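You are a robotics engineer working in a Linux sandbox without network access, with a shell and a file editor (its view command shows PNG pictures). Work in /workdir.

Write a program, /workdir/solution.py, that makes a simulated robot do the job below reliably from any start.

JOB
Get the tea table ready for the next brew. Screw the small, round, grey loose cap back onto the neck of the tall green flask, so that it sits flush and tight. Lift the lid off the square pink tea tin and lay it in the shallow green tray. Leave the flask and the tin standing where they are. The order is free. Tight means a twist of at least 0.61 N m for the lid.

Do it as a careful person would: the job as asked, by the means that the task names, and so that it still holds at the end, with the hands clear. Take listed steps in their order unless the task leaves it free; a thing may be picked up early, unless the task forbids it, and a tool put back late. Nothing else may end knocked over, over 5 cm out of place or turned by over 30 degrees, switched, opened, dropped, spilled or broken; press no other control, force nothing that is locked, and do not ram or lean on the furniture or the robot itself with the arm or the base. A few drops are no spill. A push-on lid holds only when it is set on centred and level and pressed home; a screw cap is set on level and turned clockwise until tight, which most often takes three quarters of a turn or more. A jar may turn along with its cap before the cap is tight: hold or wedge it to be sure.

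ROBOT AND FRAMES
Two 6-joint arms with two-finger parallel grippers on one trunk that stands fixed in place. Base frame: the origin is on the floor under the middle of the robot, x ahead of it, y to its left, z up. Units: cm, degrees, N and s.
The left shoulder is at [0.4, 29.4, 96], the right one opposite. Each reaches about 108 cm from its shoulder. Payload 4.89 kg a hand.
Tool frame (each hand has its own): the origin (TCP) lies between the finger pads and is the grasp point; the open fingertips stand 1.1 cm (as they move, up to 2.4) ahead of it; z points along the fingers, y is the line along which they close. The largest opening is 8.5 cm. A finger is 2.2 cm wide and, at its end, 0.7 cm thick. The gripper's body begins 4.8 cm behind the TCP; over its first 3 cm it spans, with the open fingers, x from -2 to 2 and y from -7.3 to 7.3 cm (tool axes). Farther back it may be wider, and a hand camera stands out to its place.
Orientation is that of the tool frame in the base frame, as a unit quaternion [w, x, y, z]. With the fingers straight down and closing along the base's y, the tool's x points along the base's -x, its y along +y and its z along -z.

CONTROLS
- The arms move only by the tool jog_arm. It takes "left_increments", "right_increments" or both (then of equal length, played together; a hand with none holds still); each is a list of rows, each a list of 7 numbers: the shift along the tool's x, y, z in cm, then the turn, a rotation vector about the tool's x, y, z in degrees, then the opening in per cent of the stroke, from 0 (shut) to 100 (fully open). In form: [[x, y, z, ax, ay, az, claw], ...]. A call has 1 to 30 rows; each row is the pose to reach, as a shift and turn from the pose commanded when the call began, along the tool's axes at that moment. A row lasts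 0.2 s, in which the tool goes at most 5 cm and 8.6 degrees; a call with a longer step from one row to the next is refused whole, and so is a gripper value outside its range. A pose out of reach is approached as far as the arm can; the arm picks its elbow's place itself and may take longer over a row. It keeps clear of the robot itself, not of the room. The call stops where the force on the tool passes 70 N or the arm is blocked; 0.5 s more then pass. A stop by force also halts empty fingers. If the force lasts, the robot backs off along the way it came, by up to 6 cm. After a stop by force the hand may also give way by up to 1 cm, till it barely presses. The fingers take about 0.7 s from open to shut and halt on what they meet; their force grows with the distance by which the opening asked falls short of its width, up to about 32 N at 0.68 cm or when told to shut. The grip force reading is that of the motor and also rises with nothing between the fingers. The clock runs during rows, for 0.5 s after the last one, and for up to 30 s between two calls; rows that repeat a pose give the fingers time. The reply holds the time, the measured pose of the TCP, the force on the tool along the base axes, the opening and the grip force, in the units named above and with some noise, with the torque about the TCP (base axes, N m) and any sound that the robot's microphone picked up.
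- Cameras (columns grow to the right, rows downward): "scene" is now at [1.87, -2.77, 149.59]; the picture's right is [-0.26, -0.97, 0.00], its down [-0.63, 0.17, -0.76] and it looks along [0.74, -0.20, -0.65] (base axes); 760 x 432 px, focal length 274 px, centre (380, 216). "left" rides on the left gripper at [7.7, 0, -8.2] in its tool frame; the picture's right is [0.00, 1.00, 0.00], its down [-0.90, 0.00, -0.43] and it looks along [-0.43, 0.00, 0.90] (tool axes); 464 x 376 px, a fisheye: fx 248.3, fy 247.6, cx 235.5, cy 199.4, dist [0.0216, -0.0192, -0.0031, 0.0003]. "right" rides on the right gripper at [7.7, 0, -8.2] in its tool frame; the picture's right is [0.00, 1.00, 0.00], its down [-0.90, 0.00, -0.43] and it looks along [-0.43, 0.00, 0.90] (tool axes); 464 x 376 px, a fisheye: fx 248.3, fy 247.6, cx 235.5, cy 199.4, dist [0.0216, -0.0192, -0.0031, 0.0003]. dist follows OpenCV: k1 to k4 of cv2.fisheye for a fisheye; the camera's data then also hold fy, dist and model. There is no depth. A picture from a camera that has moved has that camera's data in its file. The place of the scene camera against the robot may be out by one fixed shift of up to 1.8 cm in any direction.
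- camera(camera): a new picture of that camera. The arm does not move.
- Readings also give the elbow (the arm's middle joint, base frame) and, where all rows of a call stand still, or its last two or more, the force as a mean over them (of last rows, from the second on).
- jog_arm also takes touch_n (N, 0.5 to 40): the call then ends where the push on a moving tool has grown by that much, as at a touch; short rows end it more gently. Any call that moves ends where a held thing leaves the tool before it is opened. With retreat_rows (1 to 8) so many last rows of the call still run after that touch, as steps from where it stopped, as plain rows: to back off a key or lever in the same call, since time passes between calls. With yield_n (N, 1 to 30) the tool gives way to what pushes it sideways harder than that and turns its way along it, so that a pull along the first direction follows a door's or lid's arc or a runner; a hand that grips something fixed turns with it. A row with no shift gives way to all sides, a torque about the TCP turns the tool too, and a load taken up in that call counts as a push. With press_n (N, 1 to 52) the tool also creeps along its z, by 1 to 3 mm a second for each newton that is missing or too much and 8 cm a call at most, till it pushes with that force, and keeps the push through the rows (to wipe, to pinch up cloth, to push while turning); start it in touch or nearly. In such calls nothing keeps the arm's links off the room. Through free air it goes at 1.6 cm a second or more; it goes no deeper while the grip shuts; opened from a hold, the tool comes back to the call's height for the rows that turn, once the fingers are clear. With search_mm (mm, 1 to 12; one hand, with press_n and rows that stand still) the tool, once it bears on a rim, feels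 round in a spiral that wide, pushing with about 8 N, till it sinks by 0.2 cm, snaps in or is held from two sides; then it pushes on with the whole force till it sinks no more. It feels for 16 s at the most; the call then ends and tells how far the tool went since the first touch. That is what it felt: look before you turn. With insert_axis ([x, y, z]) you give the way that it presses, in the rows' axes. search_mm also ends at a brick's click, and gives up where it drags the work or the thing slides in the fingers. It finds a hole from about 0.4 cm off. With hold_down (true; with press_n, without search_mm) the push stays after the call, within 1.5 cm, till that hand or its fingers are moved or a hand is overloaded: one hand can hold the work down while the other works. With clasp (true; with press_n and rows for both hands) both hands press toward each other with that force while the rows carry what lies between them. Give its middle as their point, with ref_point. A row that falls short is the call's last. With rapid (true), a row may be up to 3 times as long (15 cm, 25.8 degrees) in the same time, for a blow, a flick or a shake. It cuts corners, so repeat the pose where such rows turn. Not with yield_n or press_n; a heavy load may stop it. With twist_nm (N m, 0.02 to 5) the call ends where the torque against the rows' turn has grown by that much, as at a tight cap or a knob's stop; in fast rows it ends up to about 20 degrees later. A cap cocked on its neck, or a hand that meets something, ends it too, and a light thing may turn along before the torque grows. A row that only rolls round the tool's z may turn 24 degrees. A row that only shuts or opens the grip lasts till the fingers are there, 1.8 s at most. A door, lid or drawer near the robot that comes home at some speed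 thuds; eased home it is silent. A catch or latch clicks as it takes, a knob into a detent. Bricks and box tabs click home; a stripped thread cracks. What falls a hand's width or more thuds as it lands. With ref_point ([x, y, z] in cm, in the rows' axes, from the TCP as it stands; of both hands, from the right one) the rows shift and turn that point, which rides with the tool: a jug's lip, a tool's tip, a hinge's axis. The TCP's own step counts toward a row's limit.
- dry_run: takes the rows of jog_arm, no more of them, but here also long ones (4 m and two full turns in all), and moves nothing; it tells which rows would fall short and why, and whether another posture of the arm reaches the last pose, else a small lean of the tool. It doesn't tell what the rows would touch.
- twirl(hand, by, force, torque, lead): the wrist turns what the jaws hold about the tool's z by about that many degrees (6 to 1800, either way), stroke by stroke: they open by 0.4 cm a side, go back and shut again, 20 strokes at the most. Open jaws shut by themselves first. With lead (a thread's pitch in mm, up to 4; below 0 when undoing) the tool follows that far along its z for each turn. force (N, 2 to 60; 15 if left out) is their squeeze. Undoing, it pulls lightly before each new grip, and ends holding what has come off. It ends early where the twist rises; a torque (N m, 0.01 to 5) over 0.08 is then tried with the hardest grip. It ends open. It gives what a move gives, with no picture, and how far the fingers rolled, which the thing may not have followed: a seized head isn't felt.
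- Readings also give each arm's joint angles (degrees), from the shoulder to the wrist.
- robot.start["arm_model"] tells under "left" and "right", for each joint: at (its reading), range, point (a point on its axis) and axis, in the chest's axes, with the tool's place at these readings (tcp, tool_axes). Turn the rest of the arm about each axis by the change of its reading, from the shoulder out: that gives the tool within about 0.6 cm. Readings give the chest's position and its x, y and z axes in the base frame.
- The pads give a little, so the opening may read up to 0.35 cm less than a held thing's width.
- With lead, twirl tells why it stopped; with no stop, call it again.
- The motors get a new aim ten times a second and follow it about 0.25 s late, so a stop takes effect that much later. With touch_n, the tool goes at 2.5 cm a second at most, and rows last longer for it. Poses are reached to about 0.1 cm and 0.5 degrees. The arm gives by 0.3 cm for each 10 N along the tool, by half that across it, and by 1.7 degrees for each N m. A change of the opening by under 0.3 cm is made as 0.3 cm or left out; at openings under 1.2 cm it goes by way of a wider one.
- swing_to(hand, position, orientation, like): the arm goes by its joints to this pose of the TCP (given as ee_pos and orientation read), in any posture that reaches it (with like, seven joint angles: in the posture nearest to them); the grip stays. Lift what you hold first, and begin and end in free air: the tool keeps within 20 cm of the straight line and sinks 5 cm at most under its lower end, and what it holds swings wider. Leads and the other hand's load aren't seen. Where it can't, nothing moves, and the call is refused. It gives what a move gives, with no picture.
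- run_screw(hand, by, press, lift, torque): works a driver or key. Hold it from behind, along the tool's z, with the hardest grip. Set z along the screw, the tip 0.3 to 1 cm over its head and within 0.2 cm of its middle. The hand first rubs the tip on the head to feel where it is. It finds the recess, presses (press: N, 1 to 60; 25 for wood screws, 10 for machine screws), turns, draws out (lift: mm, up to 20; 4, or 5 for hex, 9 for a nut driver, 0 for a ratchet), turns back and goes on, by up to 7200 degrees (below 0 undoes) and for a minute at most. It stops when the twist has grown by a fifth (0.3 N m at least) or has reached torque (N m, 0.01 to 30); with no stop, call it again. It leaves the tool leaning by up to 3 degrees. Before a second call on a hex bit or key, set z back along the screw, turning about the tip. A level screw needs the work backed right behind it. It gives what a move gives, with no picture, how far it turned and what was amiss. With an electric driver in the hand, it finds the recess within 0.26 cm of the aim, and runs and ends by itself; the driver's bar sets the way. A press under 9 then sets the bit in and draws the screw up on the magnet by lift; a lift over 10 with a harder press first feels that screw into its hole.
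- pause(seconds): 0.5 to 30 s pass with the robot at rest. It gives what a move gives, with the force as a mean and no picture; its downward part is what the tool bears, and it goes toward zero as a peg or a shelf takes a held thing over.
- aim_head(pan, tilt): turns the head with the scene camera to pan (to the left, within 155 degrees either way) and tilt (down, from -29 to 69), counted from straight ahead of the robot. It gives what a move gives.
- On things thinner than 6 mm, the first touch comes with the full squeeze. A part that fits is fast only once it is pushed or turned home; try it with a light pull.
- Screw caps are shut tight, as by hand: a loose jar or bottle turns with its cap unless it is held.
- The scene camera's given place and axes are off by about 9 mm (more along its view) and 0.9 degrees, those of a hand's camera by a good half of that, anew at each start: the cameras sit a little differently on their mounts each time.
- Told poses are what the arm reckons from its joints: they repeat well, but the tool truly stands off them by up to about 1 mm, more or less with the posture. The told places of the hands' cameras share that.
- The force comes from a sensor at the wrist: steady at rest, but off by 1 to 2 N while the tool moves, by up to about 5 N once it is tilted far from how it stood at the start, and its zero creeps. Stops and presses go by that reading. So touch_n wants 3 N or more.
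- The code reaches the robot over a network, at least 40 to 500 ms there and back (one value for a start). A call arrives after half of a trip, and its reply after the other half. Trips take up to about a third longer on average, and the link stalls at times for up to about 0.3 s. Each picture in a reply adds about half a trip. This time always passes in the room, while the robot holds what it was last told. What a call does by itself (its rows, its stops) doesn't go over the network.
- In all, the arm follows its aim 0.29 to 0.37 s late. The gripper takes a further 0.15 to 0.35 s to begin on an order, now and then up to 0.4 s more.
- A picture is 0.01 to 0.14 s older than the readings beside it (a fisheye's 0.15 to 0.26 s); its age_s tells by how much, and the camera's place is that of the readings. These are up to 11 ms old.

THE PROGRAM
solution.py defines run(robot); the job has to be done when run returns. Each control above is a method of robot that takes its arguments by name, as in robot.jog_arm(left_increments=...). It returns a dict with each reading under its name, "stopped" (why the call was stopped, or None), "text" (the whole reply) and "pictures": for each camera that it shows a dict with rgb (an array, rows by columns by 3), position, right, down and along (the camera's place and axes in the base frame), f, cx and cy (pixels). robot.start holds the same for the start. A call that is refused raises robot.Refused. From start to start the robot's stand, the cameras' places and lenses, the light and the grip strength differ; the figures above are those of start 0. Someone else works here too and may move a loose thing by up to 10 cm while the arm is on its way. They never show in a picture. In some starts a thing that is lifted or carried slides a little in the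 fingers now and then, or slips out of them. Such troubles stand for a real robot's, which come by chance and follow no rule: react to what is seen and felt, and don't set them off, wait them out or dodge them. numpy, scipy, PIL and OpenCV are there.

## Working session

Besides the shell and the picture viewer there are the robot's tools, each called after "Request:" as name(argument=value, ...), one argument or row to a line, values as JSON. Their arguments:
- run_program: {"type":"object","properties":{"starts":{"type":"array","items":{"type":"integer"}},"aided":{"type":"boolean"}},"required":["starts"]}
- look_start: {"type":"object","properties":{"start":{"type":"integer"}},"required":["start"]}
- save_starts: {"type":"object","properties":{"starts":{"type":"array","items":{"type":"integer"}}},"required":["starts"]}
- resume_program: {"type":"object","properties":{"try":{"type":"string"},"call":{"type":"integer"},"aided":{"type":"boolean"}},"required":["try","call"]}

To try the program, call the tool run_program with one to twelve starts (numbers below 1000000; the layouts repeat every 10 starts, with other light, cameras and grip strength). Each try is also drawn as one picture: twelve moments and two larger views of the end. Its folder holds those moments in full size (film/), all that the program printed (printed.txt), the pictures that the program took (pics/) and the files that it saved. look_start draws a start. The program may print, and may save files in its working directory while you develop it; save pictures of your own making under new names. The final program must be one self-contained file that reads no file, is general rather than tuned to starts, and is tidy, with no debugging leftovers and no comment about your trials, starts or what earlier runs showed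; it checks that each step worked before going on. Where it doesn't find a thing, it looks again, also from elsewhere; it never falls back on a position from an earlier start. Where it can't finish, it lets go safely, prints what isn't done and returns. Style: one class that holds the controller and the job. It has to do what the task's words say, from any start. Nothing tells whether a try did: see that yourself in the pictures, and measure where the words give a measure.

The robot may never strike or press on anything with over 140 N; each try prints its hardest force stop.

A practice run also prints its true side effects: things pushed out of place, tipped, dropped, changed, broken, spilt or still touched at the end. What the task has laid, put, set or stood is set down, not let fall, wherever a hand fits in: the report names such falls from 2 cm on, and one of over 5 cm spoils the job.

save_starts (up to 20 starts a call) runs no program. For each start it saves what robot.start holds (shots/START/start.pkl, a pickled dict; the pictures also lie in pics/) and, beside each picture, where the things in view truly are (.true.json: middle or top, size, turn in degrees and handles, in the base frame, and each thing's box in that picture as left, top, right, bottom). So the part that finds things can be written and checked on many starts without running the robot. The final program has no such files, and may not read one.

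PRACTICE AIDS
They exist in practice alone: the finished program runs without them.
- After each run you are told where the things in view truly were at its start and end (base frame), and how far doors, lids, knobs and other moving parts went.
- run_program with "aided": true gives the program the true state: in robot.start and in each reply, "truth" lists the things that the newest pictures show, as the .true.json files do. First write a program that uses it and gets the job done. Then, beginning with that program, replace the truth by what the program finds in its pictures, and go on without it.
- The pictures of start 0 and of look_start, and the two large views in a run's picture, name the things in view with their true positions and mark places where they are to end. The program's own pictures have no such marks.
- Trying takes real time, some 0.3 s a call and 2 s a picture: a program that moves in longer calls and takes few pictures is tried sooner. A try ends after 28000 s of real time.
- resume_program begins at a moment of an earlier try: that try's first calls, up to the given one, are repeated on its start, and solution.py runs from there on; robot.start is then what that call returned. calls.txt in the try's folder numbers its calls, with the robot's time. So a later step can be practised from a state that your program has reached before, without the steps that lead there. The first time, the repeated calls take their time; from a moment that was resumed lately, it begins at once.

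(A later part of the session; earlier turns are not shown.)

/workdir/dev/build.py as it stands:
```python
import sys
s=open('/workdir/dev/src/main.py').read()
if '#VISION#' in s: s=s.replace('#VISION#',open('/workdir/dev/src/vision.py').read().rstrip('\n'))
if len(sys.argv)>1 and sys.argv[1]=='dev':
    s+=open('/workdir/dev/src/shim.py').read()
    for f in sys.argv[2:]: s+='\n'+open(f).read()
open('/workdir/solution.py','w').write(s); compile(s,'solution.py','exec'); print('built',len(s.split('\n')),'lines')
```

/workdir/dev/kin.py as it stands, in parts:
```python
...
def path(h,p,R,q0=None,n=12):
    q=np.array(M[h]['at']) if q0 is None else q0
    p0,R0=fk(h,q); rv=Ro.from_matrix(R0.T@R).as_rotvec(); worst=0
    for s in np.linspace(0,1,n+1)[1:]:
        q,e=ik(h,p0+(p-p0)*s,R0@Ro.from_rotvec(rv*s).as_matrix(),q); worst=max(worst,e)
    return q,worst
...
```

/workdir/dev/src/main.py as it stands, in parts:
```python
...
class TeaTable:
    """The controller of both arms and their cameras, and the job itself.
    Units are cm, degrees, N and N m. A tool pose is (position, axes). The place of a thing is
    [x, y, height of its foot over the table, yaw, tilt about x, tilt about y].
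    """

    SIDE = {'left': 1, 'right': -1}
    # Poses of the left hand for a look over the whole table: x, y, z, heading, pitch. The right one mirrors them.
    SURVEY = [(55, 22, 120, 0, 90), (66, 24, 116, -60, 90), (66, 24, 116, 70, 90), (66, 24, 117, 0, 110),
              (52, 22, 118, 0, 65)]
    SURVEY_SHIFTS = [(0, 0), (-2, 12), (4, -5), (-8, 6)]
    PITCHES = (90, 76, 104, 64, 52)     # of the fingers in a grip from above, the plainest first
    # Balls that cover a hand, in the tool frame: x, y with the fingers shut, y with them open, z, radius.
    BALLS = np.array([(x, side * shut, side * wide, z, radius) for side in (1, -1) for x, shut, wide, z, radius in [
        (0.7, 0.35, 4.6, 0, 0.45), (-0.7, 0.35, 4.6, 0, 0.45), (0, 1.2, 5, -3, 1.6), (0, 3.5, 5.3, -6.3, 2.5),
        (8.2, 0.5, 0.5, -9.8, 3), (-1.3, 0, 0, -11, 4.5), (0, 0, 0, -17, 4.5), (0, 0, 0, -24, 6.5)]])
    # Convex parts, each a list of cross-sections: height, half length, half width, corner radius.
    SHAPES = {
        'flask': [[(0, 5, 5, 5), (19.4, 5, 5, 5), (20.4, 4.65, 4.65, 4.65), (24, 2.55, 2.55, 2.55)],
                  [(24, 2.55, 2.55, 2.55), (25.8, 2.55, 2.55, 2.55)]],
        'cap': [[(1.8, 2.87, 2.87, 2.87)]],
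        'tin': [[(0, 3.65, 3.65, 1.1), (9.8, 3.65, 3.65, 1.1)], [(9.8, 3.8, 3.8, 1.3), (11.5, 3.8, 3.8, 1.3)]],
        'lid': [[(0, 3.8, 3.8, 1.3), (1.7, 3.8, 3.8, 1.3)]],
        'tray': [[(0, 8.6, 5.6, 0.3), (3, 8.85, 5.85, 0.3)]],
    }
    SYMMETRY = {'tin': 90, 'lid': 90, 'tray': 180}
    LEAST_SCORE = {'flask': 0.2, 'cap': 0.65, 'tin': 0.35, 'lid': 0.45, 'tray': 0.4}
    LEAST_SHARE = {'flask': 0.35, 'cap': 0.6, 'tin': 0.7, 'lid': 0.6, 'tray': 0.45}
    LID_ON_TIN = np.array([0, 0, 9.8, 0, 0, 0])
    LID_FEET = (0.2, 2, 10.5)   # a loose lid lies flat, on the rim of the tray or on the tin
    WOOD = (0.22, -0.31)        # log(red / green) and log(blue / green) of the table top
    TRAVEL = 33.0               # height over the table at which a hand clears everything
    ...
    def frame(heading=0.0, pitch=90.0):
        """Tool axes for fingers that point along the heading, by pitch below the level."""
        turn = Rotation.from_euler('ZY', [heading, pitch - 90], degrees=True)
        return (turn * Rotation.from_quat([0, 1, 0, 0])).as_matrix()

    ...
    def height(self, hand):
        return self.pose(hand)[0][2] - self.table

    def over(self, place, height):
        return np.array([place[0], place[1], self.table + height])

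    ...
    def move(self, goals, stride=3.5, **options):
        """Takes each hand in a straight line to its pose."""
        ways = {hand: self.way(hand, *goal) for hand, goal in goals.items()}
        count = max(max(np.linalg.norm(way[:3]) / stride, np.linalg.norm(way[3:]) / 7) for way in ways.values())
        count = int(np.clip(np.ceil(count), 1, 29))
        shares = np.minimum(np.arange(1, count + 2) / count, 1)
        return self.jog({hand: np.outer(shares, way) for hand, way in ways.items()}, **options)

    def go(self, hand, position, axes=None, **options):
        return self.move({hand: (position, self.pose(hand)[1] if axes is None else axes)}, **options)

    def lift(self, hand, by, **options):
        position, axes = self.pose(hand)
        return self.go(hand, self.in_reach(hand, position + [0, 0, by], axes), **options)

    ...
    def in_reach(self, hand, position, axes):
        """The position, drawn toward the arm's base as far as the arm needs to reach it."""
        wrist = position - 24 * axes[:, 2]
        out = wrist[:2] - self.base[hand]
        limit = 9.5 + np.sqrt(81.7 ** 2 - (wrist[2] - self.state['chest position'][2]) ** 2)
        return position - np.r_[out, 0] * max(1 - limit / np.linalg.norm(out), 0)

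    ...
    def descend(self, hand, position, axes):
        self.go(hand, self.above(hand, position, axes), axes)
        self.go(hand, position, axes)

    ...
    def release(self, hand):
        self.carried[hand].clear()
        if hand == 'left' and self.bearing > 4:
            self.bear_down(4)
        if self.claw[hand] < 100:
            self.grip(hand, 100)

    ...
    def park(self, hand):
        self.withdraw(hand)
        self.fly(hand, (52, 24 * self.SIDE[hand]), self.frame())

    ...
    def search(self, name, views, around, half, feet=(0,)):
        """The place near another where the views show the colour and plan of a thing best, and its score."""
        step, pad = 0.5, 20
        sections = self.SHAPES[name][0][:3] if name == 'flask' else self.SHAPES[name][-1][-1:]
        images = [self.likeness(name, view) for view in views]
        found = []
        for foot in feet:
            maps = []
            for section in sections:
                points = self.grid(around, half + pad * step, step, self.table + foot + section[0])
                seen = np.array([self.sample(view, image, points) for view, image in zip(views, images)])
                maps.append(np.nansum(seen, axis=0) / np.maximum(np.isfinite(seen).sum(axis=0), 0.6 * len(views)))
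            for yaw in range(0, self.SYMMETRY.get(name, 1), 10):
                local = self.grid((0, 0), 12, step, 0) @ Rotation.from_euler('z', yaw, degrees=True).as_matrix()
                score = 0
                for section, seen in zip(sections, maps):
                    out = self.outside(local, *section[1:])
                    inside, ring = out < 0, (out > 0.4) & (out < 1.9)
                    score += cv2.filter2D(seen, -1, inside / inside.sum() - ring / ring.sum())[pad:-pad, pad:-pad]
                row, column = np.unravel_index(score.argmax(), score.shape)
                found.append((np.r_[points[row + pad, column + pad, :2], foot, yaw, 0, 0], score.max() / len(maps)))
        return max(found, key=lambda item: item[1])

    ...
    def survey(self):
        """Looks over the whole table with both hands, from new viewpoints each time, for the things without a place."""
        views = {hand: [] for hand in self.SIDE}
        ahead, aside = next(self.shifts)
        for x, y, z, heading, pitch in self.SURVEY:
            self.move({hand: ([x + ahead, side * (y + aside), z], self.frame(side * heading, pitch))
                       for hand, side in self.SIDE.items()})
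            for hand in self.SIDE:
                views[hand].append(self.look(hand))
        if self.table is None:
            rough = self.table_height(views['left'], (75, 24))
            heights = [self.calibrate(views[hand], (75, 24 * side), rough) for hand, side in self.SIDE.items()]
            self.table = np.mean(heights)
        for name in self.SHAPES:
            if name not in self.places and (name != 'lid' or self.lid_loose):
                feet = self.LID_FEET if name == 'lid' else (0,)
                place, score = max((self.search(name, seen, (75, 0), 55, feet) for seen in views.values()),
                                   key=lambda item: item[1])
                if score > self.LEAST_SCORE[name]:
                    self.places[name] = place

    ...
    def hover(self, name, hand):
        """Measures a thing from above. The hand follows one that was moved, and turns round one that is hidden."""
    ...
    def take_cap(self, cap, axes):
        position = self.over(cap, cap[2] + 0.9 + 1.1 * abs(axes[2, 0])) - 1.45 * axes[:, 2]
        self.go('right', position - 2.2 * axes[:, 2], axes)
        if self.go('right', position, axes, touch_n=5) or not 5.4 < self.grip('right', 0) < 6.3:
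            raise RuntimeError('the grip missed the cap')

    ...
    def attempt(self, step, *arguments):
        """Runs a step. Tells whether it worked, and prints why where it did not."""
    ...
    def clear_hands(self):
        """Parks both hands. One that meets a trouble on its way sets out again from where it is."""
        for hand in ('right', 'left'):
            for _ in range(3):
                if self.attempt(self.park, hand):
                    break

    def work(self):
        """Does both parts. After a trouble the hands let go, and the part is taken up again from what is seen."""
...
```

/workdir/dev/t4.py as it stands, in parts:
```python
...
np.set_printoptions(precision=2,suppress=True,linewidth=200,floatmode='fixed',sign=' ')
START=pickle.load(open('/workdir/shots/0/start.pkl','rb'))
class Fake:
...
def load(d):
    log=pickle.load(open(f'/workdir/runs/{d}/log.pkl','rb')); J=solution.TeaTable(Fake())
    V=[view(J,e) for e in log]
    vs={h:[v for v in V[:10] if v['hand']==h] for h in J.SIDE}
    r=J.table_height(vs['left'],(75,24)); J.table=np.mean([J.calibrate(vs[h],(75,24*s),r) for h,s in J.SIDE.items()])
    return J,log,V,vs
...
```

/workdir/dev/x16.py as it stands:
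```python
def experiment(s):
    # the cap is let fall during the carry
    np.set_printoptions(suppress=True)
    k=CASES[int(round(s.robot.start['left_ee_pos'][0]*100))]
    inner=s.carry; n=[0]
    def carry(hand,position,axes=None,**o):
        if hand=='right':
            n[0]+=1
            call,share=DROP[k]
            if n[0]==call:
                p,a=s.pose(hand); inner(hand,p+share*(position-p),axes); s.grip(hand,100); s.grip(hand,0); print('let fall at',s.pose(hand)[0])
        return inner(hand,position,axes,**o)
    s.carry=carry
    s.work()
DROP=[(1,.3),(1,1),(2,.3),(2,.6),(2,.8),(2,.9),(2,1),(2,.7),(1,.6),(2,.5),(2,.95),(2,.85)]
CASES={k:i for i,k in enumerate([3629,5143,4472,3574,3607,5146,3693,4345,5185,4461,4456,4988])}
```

View /workdir/z1.png

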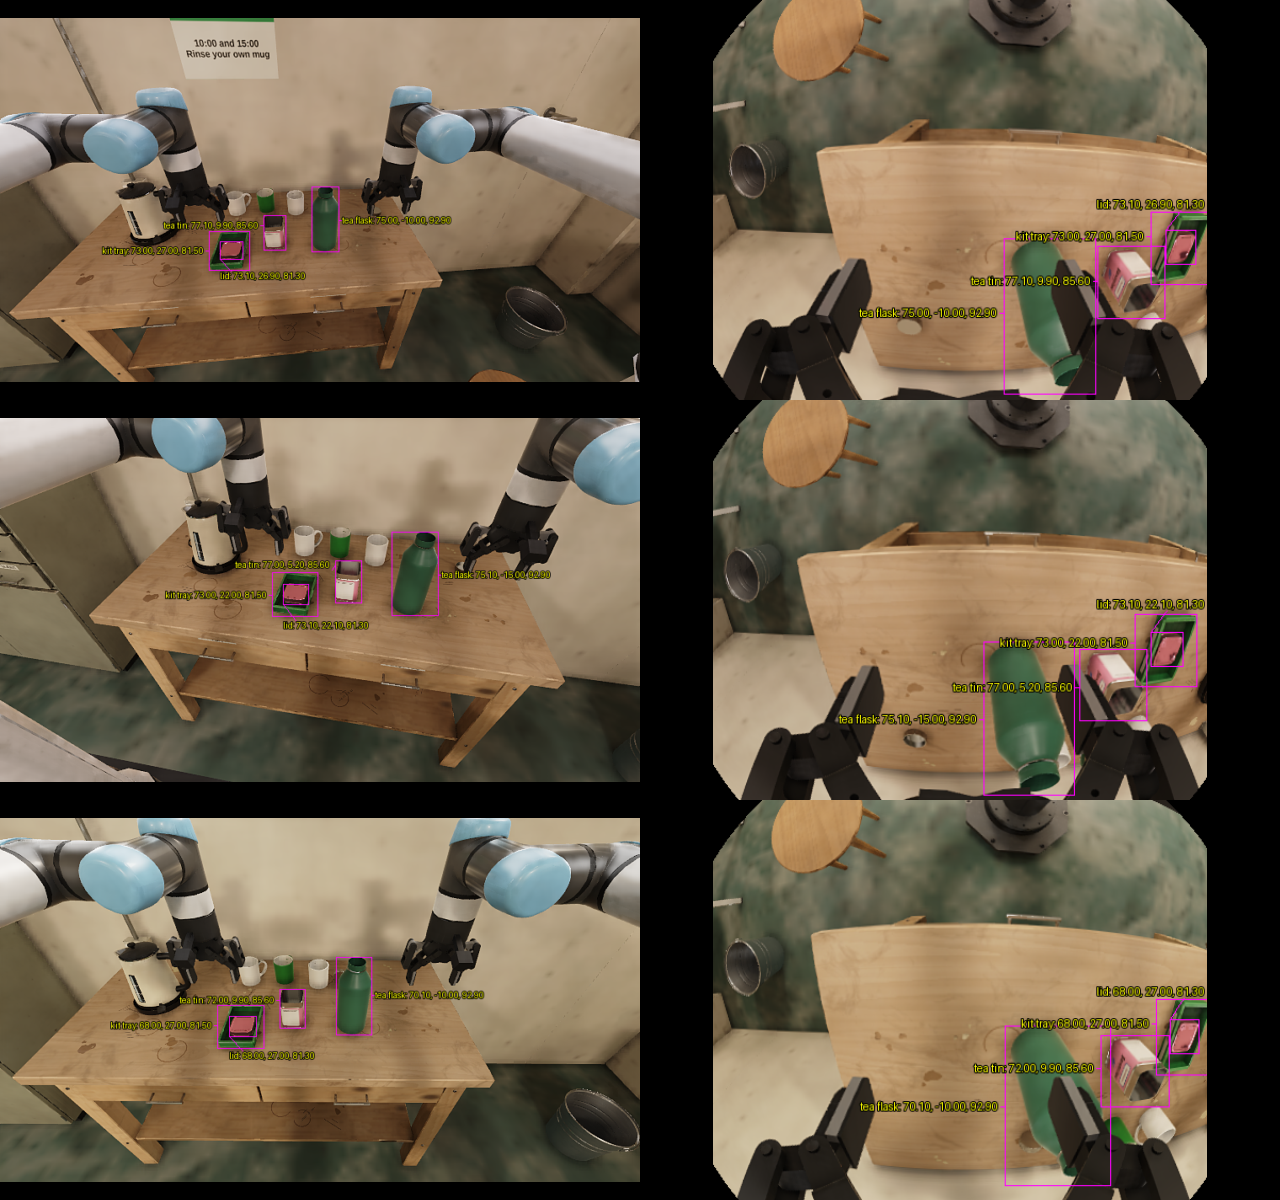

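```bash
cd /workdir; python - <<'E'
p='dev/src/main.py'; s=open(p).read()
def rep(old,new):
    global s
    assert s.count(old)==1, old
    s=s.replace(old,new)
rep("SURVEY_SHIFTS = [(0, 0), (-2, 12), (4, -5), (-8, 6)]","SURVEY_SHIFTS = [(0, 0), (-2, 12), (16, 6), (4, -5), (-8, 6), (14, -4)]")
rep("""            self.move({hand: ([x + ahead, side * (y + aside), z], self.frame(side * heading, pitch))
                       for hand, side in self.SIDE.items()})
""","""            goals = {}
            for hand, side in self.SIDE.items():
                axes = self.frame(side * heading, pitch)
                goals[hand] = self.in_reach(hand, np.array([x + ahead, side * (y + aside), z]), axes), axes
            self.move(goals)
""")
open(p,'w').write(s)
import sys; sys.path.insert(0,'dev/src'); import importlib, main, pickle, numpy as np
class F: start=pickle.load(open('shots/0/start.pkl','rb'))
J=main.TeaTable(F())
for a,b in J.SURVEY_SHIFTS:
    print((a,b),[np.round(J.in_reach('left',np.array([x+a,y+b,z]),J.frame(h,p))-[x+a,y+b,z],1)[0] for x,y,z,h,p in J.SURVEY])
E
awk 'length>120' dev/src/main.py; python dev/build.py dev dev/x16.py
```

```text
(0, 0) [np.float64(0.0), np.float64(0.0), np.float64(0.0), np.float64(0.0), np.float64(0.0)]
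(-2, 12) [np.float64(0.0), np.float64(0.0), np.float64(0.0), np.float64(0.0), np.float64(0.0)]
(16, 6) [np.float64(0.0), np.float64(0.0), np.float64(0.0), np.float64(-6.4), np.float64(0.0)]
(4, -5) [np.float64(0.0), np.float64(0.0), np.float64(0.0), np.float64(0.0), np.float64(0.0)]
(-8, 6) [np.float64(0.0), np.float64(0.0), np.float64(0.0), np.float64(0.0), np.float64(0.0)]
(14, -4) [np.float64(0.0), np.float64(0.0), np.float64(0.0), np.float64(-6.3), np.float64(0.0)]
built 920 lines
```

Request:
run_program(
  starts=[5,10,11,3],
  aided=true,
)

```text
start 5: the program ran to its end; ended at 563 s after 306 calls; force stops 0; side effects: none; picture: runs/043_start5/film.png
truly, at the start (base frame, cm): tea flask middle [75.0, -10.0, 92.9], turned 0.0 degrees; tea tin middle [77.0, 10.0, 85.6], turned 0.0 degrees; lid middle [77.0, 10.0, 90.7], turned 0.0 degrees
truly, at the end (base frame, cm): tea flask middle [75.0, -10.2, 92.9], turned 0.0 degrees; tea tin middle [77.0, 10.0, 85.6], turned 0.0 degrees; lid middle [75.0, -10.2, 105.3], turned 145.0 degrees; lid middle [73.1, 27.0, 81.3], turned -90.0 degrees; kit tray middle [73.0, 27.0, 81.5], turned 0.0 degrees
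truly, parts that move: first aid drawer slides from 0 (shut) to 312 (open) mm: 0 at the start, 0 to 0 on the way, 0 at the end; kettle lid turns from 0 (shut) to 82 (open) degrees: -0 at the start, -0 to -0 on the way, -0 at the end; kettle switch turns from 0 (shut) to 14 (open) degrees: 0 at the start, 0 to 0 on the way, 0 at the end; tea drawer slides from 0 (shut) to 312 (open) mm: 0 at the start, 0 to 0 on the way, 0 at the end
let fall at [ 75.52 -11.63 110.38]
Trouble: the right hand has lost its load
The lid lies in the tray.
Trouble: the cap is not on the flask
Trouble: a pose is out of reach
The cap sits flush and stands a twist of 0.93 N m.

start 10: the program ran to its end; ended at 578 s after 322 calls; force stops 0; side effects: none; picture: runs/043_start10/film.png
truly, at the start (base frame, cm): tea flask middle [75.0, -15.0, 92.9], turned 0.0 degrees; tea tin middle [77.0, 5.0, 85.6], turned 0.0 degrees
truly, at the end (base frame, cm): tea flask middle [75.3, -14.8, 92.9], turned -1.0 degrees; tea tin middle [77.0, 5.2, 85.6], turned 0.0 degrees; lid middle [75.3, -14.8, 105.3], turned -133.0 degrees; lid middle [73.1, 22.1, 81.3], turned -90.0 degrees; kit tray middle [73.0, 22.0, 81.5], turned 0.0 degrees
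truly, parts that move: kettle lid turns from 0 (shut) to 82 (open) degrees: -0 at the start, -0 to -0 on the way, -0 at the end; kettle switch turns from 0 (shut) to 14 (open) degrees: 0 at the start, 0 to 0 on the way, 0 at the end; first aid drawer slides from 0 (shut) to 312 (open) mm: 0 at the start, 0 to 0 on the way, 0 at the end; tea drawer slides from 0 (shut) to 312 (open) mm: 0 at the start, 0 to 0 on the way, 0 at the end
let fall at [ 75.19 -15.53 110.37]
Trouble: the right hand has lost its load
The lid lies in the tray.
Trouble: the cap is not on the flask
Trouble: a pose is out of reach
The cap sits flush and stands a twist of 0.99 N m.

start 11: the program ran to its end; ended at 371 s after 236 calls; force stops 0; side effects: none; picture: runs/043_start11/film.png
truly, at the start (base frame, cm): tea flask middle [70.0, -10.0, 92.9], turned 0.0 degrees; tea tin middle [72.0, 10.0, 85.6], turned 0.0 degrees; lid middle [72.0, 10.0, 90.7], turned 0.0 degrees
truly, at the end (base frame, cm): tea flask middle [70.0, -10.0, 92.9], turned 0.0 degrees; tea tin middle [72.0, 9.9, 85.6], turned 0.0 degrees; lid middle [68.1, 26.8, 81.3], turned -90.0 degrees; kit tray middle [68.0, 27.0, 81.5], turned 0.0 degrees; lid middle [74.6, -14.5, 83.0], turned 172.0 degrees
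truly, parts that move: kettle lid turns from 0 (shut) to 82 (open) degrees: -0 at the start, -0 to -0 on the way, -0 at the end; first aid drawer slides from 0 (shut) to 312 (open) mm: 0 at the start, 0 to 0 on the way, 0 at the end; kettle switch turns from 0 (shut) to 14 (open) degrees: 0 at the start, 0 to 0 on the way, 0 at the end; tea drawer slides from 0 (shut) to 312 (open) mm: 0 at the start, 0 to 0 on the way, 0 at the end
let fall at [ 71.   -12.28 110.23]
Trouble: the right hand has lost its load
The lid lies in the tray.
Trouble: the cap is not on the flask
Trouble: a pose is out of reach
Trouble: the cap is not to be found
Trouble: the cap is not to be found
Trouble: a pose is out of reach
Trouble: the cap is not to be found
Trouble: the cap is not to be found
Not done: screwing the cap on tight

start 3: the program ran to its end; ended at 697 s after 393 calls; force stops 0; side effects: none; picture: runs/043_start3/film.png
truly, at the start (base frame, cm): tea flask middle [75.0, -15.0, 92.9], turned 0.0 degrees; tea tin middle [77.0, 5.0, 85.6], turned 0.0 degrees
truly, at the end (base frame, cm): tea flask middle [75.2, -15.0, 92.9], turned -1.0 degrees; tea tin middle [77.0, 5.2, 85.6], turned 0.0 degrees; lid middle [75.2, -15.0, 105.3], turned -12.0 degrees; lid middle [73.2, 22.3, 81.3], turned -90.0 degrees; kit tray middle [73.0, 22.0, 81.5], turned 0.0 degrees
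truly, parts that move: kettle lid turns from 0 (shut) to 82 (open) degrees: -0 at the start, -0 to -0 on the way, -0 at the end; kettle switch turns from 0 (shut) to 14 (open) degrees: 0 at the start, 0 to 0 on the way, 0 at the end; first aid drawer slides from 0 (shut) to 312 (open) mm: 0 at the start, 0 to 0 on the way, 0 at the end; tea drawer slides from 0 (shut) to 312 (open) mm: 0 at the start, 0 to 0 on the way, 0 at the end
let fall at [ 76.91 -20.91 110.32]
Trouble: the right hand has lost its load
The lid lies in the tray.
Trouble: the cap is not on the flask
Trouble: a pose is out of reach
Trouble: the cap is not to be found
Trouble: the cap is not to be found
Trouble: a pose is out of reach
Trouble: the cap is not in sight
Trouble: the cap is not in sight
Trouble: the cap is not in sight
Trouble: the cap is not in sight
Trouble: the cap is not in sight
Trouble: the cap is not where it was
The cap sits flush and stands a twist of 1.02 N m.
```

```bash
cd /workdir; for k in 5 11; do grep -B2 "out of reach" runs/043_start$k/trace.txt | grep -v camera | sed -E 's/ F\[[^]]*\] T\[[^]]*\]//g' | cut -c1-420; done; for k in 5 10 11 3; do echo == $k; grep -E "TRUE \('lid', \(5" runs/043_start$k/trace.txt | head -2; grep -E "search \['cap', 55" runs/043_start$k/trace.txt | sed -E "s/ +search \['cap'(, [0-9]+)?\] \[\[/(/; s/, 0.0, 0.0, 0.0, 0.0\], /)/; s/\]//" | tr '\n' ' '; echo; done
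```

```text
154 t269.1 move<survey<locate<screw_cap<attempt<experiment   L [77.27, 30.63, 116.66] w8.53 g0.0 j17.2 R [77.2, -30.63, 116.65] w8.53 g0.1 j16.9 | left hand out of reach, approached as far as the arm can: row 9 (row 9: joint 3 at its end (1 is at the shoulder); short by 0.5 cm and 7.0 degrees) | right hand out of reach, approached as far as the arm can: row 9 (row 9: joint 3 at its end (1 is at the shoulder); short b
154 t256.6 move<survey<locate<screw_cap<attempt<experiment   L [77.18, 30.63, 116.68] w8.51 g0.0 j16.7 R [77.2, -30.75, 116.72] w8.51 g0.0 j16.8 | left hand out of reach, approached as far as the arm can: row 9 (row 9: joint 3 at its end (1 is at the shoulder); short by 0.5 cm and 7.0 degrees) | right hand out of reach, approached as far as the arm can: row 9 (row 9: joint 3 at its end (1 is at the shoulder); short b
--
200 t320.9 move<survey<locate<screw_cap<attempt<experiment   L [75.02, 21.28, 116.7] w8.51 g0.0 j20.3 R [74.63, -21.38, 116.7] w8.51 g0.2 j17.4 | left hand out of reach, approached as far as the arm can: row 9 (row 9: joint 3 at its end (1 is at the shoulder); short by 0.2 cm and 3.0 degrees)
== 5
      TRUE ('lid', (5.8, 5.8, 1.8)) (76.1, -23.4, 80.9, -97.0, 180)
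      TRUE ('lid', (5.8, 5.8, 1.8)) (75.0, -10.1, 106.7, -103.0, 180)
(96.5, 2.0)0.56 (80.0, -25.0)0.93 (75.0, 10.5)0.62 (76.0, -23.5)0.89 (96.5, 2.0)0.56 (76.0, -23.5)0.92 
== 10
      TRUE ('lid', (5.8, 5.8, 1.8)) (84.8, -29.5, 80.9, 167.0, 180)
      TRUE ('lid', (5.8, 5.8, 1.8)) (75.0, -14.8, 106.7, 166.0, 180)
(75.0, 6.0)0.63 (80.0, -30.0)0.94 (75.0, 6.0)0.64 (84.5, -29.5)0.74 (75.0, 6.0)0.58 (84.5, -29.5)0.72 
== 11
      TRUE ('lid', (5.8, 5.8, 1.8)) (74.6, -14.4, 83.0, 172.0, 104)
      TRUE ('lid', (5.8, 5.8, 1.8)) (74.6, -14.5, 83.0, 172.0, 104)
(91.0, 2.5)0.56 (75.0, -25.0)0.99 (69.5, 11.0)0.62 (75.5, -13.5)0.61 (91.5, 2.0)0.56 (93.5, 27.5)0.54 (70.0, 10.5)0.62 (93.0, 27.5)0.51 (91.0, 2.5)0.56 (93.0, 27.5)0.53 (70.0, 10.5)0.61 (75.5, -13.5)0.58 
== 3
      TRUE ('lid', (5.8, 5.8, 1.8)) (87.7, -50.5, 80.9, 55.0, 180)
      TRUE ('lid', (5.8, 5.8, 1.8)) (75.2, -14.9, 106.7, 54.0, 180)
(75.0, 5.5)0.61 (80.0, -30.0)0.94 (75.0, 5.5)0.62 (87.5, -50.0)0.63 (75.0, 6.0)0.56 (96.5, -4.5)0.51 (75.0, 6.0)0.61 (87.5, -49.5)0.54 (75.0, 6.0)0.66 (97.5, 23.0)0.56 (75.0, 6.0)0.63 (87.5, -50.0)0.68 
```

```bash
cd /workdir; python - <<'E'
p='dev/src/main.py'; s=open(p).read()
def rep(old,new):
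    global s
    assert s.count(old)==1, old
    s=s.replace(old,new)
rep("""    SURVEY_SHIFTS = [(0, 0), (-2, 12), (16, 6), (4, -5), (-8, 6), (14, -4)]
""","""    # Shifts of these poses for one look after the other: ahead, aside, and the largest pitch within reach there.
    SURVEY_SHIFTS = [(0, 0, 110), (-2, 12, 110), (16, 6, 88), (4, -5, 110), (-8, 6, 110), (14, -4, 88)]
""")
rep("ahead, aside = next(self.shifts)","ahead, aside, limit = next(self.shifts)")
rep("axes = self.frame(side * heading, pitch)","axes = self.frame(side * heading, min(pitch, limit))")
open(p,'w').write(s)
open('dev/x17.py','w').write('''def experiment(s):
    # the cap is laid far out, then every survey is tried
    np.set_printoptions(suppress=True,precision=1)
    k=CASES[int(round(s.robot.start['left_ee_pos'][0]*100))]
    s.survey(); cap=s.hover('cap','right'); ax=s.frame(0,76)
    s.descend('right',s.over(cap,8),ax); s.take_cap(cap,ax); s.lift('right',3)
    to=s.over(SPOT[k],s.height('right')); s.go('right',to); s.go('right',to-[0,0,4],stride=.3,touch_n=3); s.release('right'); s.lift('right',4); s.park('right')
    for _ in range(6):
        s.places={}; s.attempt(s.survey); print({n:p[:2].tolist() for n,p in s.places.items()})
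        s.clear_hands()
    s.places={}; s.lay_lid=lambda:None; s.work()
SPOT=[(96,-38),(94,-22),(92,-48)]*4
CASES={k:i for i,k in enumerate([3629,5143,4472,3574,3607,5146,3693,4345,5185,4461,4456,4988])}
''')
E
awk 'length>120' dev/src/main.py; python dev/build.py dev dev/x17.py
```

```text
built 918 lines
```

Request:
run_program(
  starts=[0,1,2],
  aided=true,
)

```text
start 0: the program ran to its end; ended at 398 s after 283 calls; force stops 0; side effects: none; picture: runs/044_start0/film.png
truly, at the start (base frame, cm): tea flask middle [75.0, -15.0, 92.9], turned 0.0 degrees; tea tin middle [77.0, 5.0, 85.6], turned 0.0 degrees
truly, at the end (base frame, cm): tea flask middle [75.1, -14.9, 92.9], turned 0.0 degrees; tea tin middle [77.0, 5.0, 85.6], turned 0.0 degrees; lid middle [75.1, -14.9, 105.3], turned 99.0 degrees; lid middle [77.0, 5.0, 90.7], turned 0.0 degrees; kit tray middle [73.0, 22.0, 81.5], turned 0.0 degrees
truly, parts that move: kettle lid turns from 0 (shut) to 82 (open) degrees: -0 at the start, -0 to -0 on the way, -0 at the end; kettle switch turns from 0 (shut) to 14 (open) degrees: 0 at the start, 0 to 0 on the way, 0 at the end; first aid drawer slides from 0 (shut) to 312 (open) mm: 0 at the start, 0 to 0 on the way, 0 at the end
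{'flask': [75.0, -15.0], 'tin': [76.5, 5.5], 'tray': [72.5, 22.5]}
{'flask': [74.5, -15.5], 'cap': [96.0, -38.0], 'tin': [77.0, 5.5], 'tray': [73.0, 22.5]}
{'flask': [75.0, -15.0], 'tin': [77.0, 5.5], 'tray': [73.0, 22.0]}
{'flask': [75.0, -15.0], 'cap': [75.0, 6.0], 'tin': [76.5, 5.0], 'tray': [72.5, 22.0]}
{'flask': [75.0, -15.0], 'cap': [96.0, -38.0], 'tin': [77.0, 5.5], 'tray': [73.0, 22.0]}
{'flask': [74.5, -15.0], 'tin': [76.5, 5.5], 'tray': [72.5, 22.0]}
Trouble: the cap is not in sight
Trouble: the cap is not in sight
Trouble: the cap is not in sight
Trouble: the cap is not in sight
Trouble: the cap is not in sight
Trouble: the cap is not where it was
The cap sits flush and stands a twist of 0.97 N m.

start 1: the program ran to its end; ended at 436 s after 251 calls; force stops 0; side effects: none; picture: runs/044_start1/film.png
truly, at the start (base frame, cm): tea flask middle [70.0, -10.0, 92.9], turned 0.0 degrees; tea tin middle [72.0, 10.0, 85.6], turned 0.0 degrees; lid middle [72.0, 10.0, 90.7], turned 0.0 degrees; kit tray middle [68.0, 27.0, 81.5], turned 0.0 degrees
truly, at the end (base frame, cm): tea flask middle [70.0, -10.1, 92.9], turned -1.0 degrees; tea tin middle [72.0, 10.0, 85.6], turned 0.0 degrees; lid middle [70.0, -10.1, 105.3], turned 98.0 degrees; lid middle [72.0, 10.0, 90.7], turned 0.0 degrees; kit tray middle [68.0, 27.0, 81.5], turned 0.0 degrees
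truly, parts that move: kettle lid turns from 0 (shut) to 82 (open) degrees: -0 at the start, -0 to -0 on the way, -0 at the end; first aid drawer slides from 0 (shut) to 312 (open) mm: 0 at the start, 0 to 0 on the way, 0 at the end; kettle switch turns from 0 (shut) to 14 (open) degrees: 0 at the start, 0 to 0 on the way, 0 at the end
{'flask': [70.0, -9.5], 'tin': [72.0, 10.0], 'tray': [68.0, 27.0]}
{'flask': [69.5, -11.0], 'cap': [94.0, -22.0], 'tin': [72.0, 10.0], 'tray': [68.0, 27.0]}
{'flask': [69.5, -10.5], 'tin': [72.0, 10.0], 'tray': [68.0, 27.0]}
{'flask': [69.5, -10.5], 'tin': [72.0, 10.0], 'tray': [68.0, 27.0]}
{'flask': [70.0, -10.0], 'cap': [94.0, -22.0], 'tin': [72.0, 10.0], 'tray': [68.0, 27.0]}
{'flask': [70.0, -10.0], 'tin': [72.0, 10.0], 'tray': [68.0, 27.0]}
Trouble: the cap is not to be found
The cap sits flush and stands a twist of 0.96 N m.

start 2: the program ran to its end; ended at 411 s after 301 calls; force stops 0; side effects: none; picture: runs/044_start2/film.png
truly, at the start (base frame, cm): tea flask middle [75.0, -10.0, 92.9], turned 0.0 degrees; tea tin middle [77.0, 10.0, 85.6], turned 0.0 degrees
truly, at the end (base frame, cm): tea flask middle [75.0, -10.0, 92.9], turned 0.0 degrees; tea tin middle [77.0, 10.0, 85.6], turned 0.0 degrees; lid middle [77.0, 10.0, 90.7], turned 0.0 degrees; kit tray middle [73.0, 27.0, 81.5], turned 0.0 degrees
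truly, parts that move: first aid drawer slides from 0 (shut) to 312 (open) mm: 0 at the start, 0 to 0 on the way, 0 at the end; kettle lid turns from 0 (shut) to 82 (open) degrees: -0 at the start, -0 to -0 on the way, -0 at the end; kettle switch turns from 0 (shut) to 14 (open) degrees: 0 at the start, 0 to 0 on the way, 0 at the end
{'flask': [74.0, -10.5], 'tin': [76.5, 10.0], 'tray': [72.5, 27.0]}
{'flask': [74.0, -11.0], 'tin': [76.5, 10.5], 'tray': [73.0, 27.0]}
{'flask': [75.0, -10.0], 'tin': [76.5, 10.0], 'tray': [72.5, 27.0]}
{'flask': [74.5, -10.5], 'cap': [75.0, 10.5], 'tin': [76.5, 10.5], 'tray': [72.5, 27.0]}
{'flask': [75.0, -10.5], 'tin': [76.5, 10.0], 'tray': [73.0, 27.0]}
{'flask': [74.5, -9.5], 'tin': [76.5, 10.5], 'tray': [72.5, 27.0]}
Trouble: the cap is not to be found
Trouble: the cap is not to be found
Trouble: the cap is not to be found
Trouble: the cap is not in sight
Trouble: the cap is not in sight
Trouble: the cap is not in sight
Trouble: the cap is not in sight
Trouble: the cap is not in sight
Trouble: the cap is not where it was
Trouble: the cap is not to be found
Trouble: the cap is not to be found
Trouble: the cap is not to be found
Trouble: the cap is not to be found
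Not done: screwing the cap on tight
```

```bash
cd /workdir; grep -E "TRUE \('lid', \(5" runs/044_start2/trace.txt | head -3; grep -E "search \['cap', 55" runs/044_start2/trace.txt | sed -E "s/ +search \['cap'(, [0-9]+)?\] \[\[/(/; s/, 0.0, 0.0, 0.0, 0.0\], /)/; s/\]//" | tr '\n' ' '; python - <<'E'
import pickle,cv2,numpy as np
log=pickle.load(open('/workdir/runs/044_start2/log.pkl','rb'))
sv=[e for e in log if 'survey' in e['stack'] and e['cam']=='right']
ims=[e['pic']['rgb'][...,::-1] for e in sv[10:15]]+[sv[5]['pic']['rgb'][...,::-1]]
cv2.imwrite('/workdir/z1.png',np.vstack([np.hstack(ims[:3]),np.hstack(ims[3:])]))
E
```

```text
      TRUE ('lid', (5.8, 5.8, 1.8)) (92.2, -48.0, 80.9, 0.0, 0)
(96.0, 2.0)0.57 (80.0, -25.0)0.98 (75.0, 10.5)0.61 (97.5, 27.5)0.5 (98.0, 29.5)0.59 (98.0, 27.5)0.54 (96.0, 2.0)0.56 (98.0, 27.5)0.56 (75.0, 10.5)0.67 (107.5, 10.0)0.43 (96.5, 2.5)0.56 (97.0, 0.0)0.58 (96.0, 2.0)0.57 (97.5, 27.5)0.57 (75.0, 10.5)0.61 (98.0, 27.5)0.53 (98.0, 29.5)0.58 (98.0, 27.5)0.54 (96.0, 2.0)0.57 (96.5, 0.5)0.52 (75.0, 10.5)0.67 (108.0, 10.0)0.43 (96.5, 2.5)0.56 (97.0, 0.0)0.59 (96.0, 2.0)0.57 (97.5, 27.5)0.59 (75.0, 10.5)0.62 (97.5, 28.0)0.49 (98.0, 29.5)0.59 (98.0, 27.5)0.55 
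```

View /workdir/z1.png

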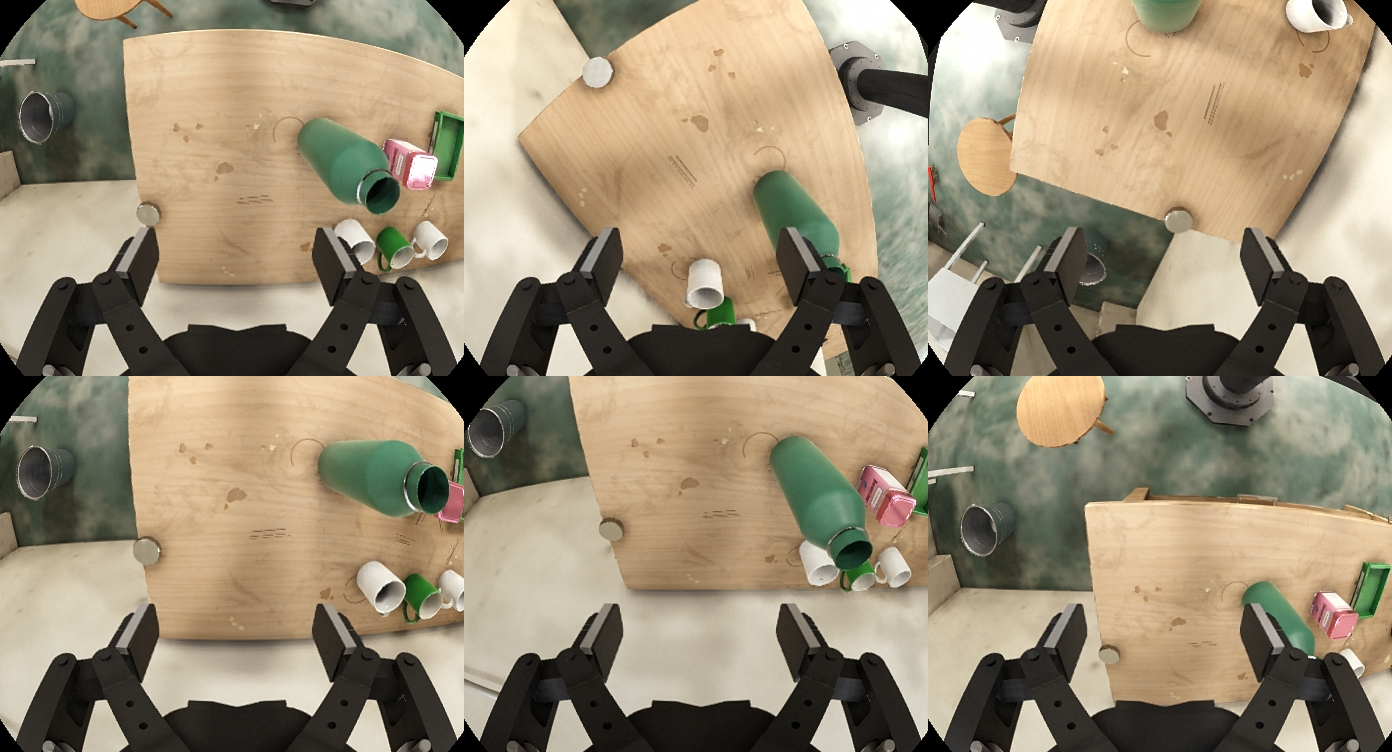

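```bash
cd /workdir; python - <<'E'
p='dev/src/main.py'; s=open(p).read()
def rep(old,new):
    global s
    assert s.count(old)==1, old
    s=s.replace(old,new)
rep("""        'cap': [[(1.8, 2.87, 2.87, 2.87)]],
        'tin': [[(0, 3.65, 3.65, 1.1), (9.8, 3.65, 3.65, 1.1)], [(9.8, 3.8, 3.8, 1.3), (11.5, 3.8, 3.8, 1.3)]],
""","""        'tin': [[(0, 3.65, 3.65, 1.1), (9.8, 3.65, 3.65, 1.1)], [(9.8, 3.8, 3.8, 1.3), (11.5, 3.8, 3.8, 1.3)]],
        'cap': [[(1.8, 2.87, 2.87, 2.87)]],
""")
rep("""                row, column = np.unravel_index(score.argmax(), score.shape)
""","""                if name == 'cap' and 'tin' in self.places:  # its white label has the colour of the cap
                    score *= np.linalg.norm(points[pad:-pad, pad:-pad, :2] - self.places['tin'][:2], axis=2) > 5
                row, column = np.unravel_index(score.argmax(), score.shape)
""")
rep("# its white label has the colour of the cap","# the tin's white label has the colour of the cap")
open(p,'w').write(s)
E
awk 'length>120' dev/src/main.py; python dev/build.py; cp solution.py dev/src/main_v45.py; diff dev/src/main_v40.py solution.py | grep -c '^[<>]'
```

```text
built 853 lines
84
```

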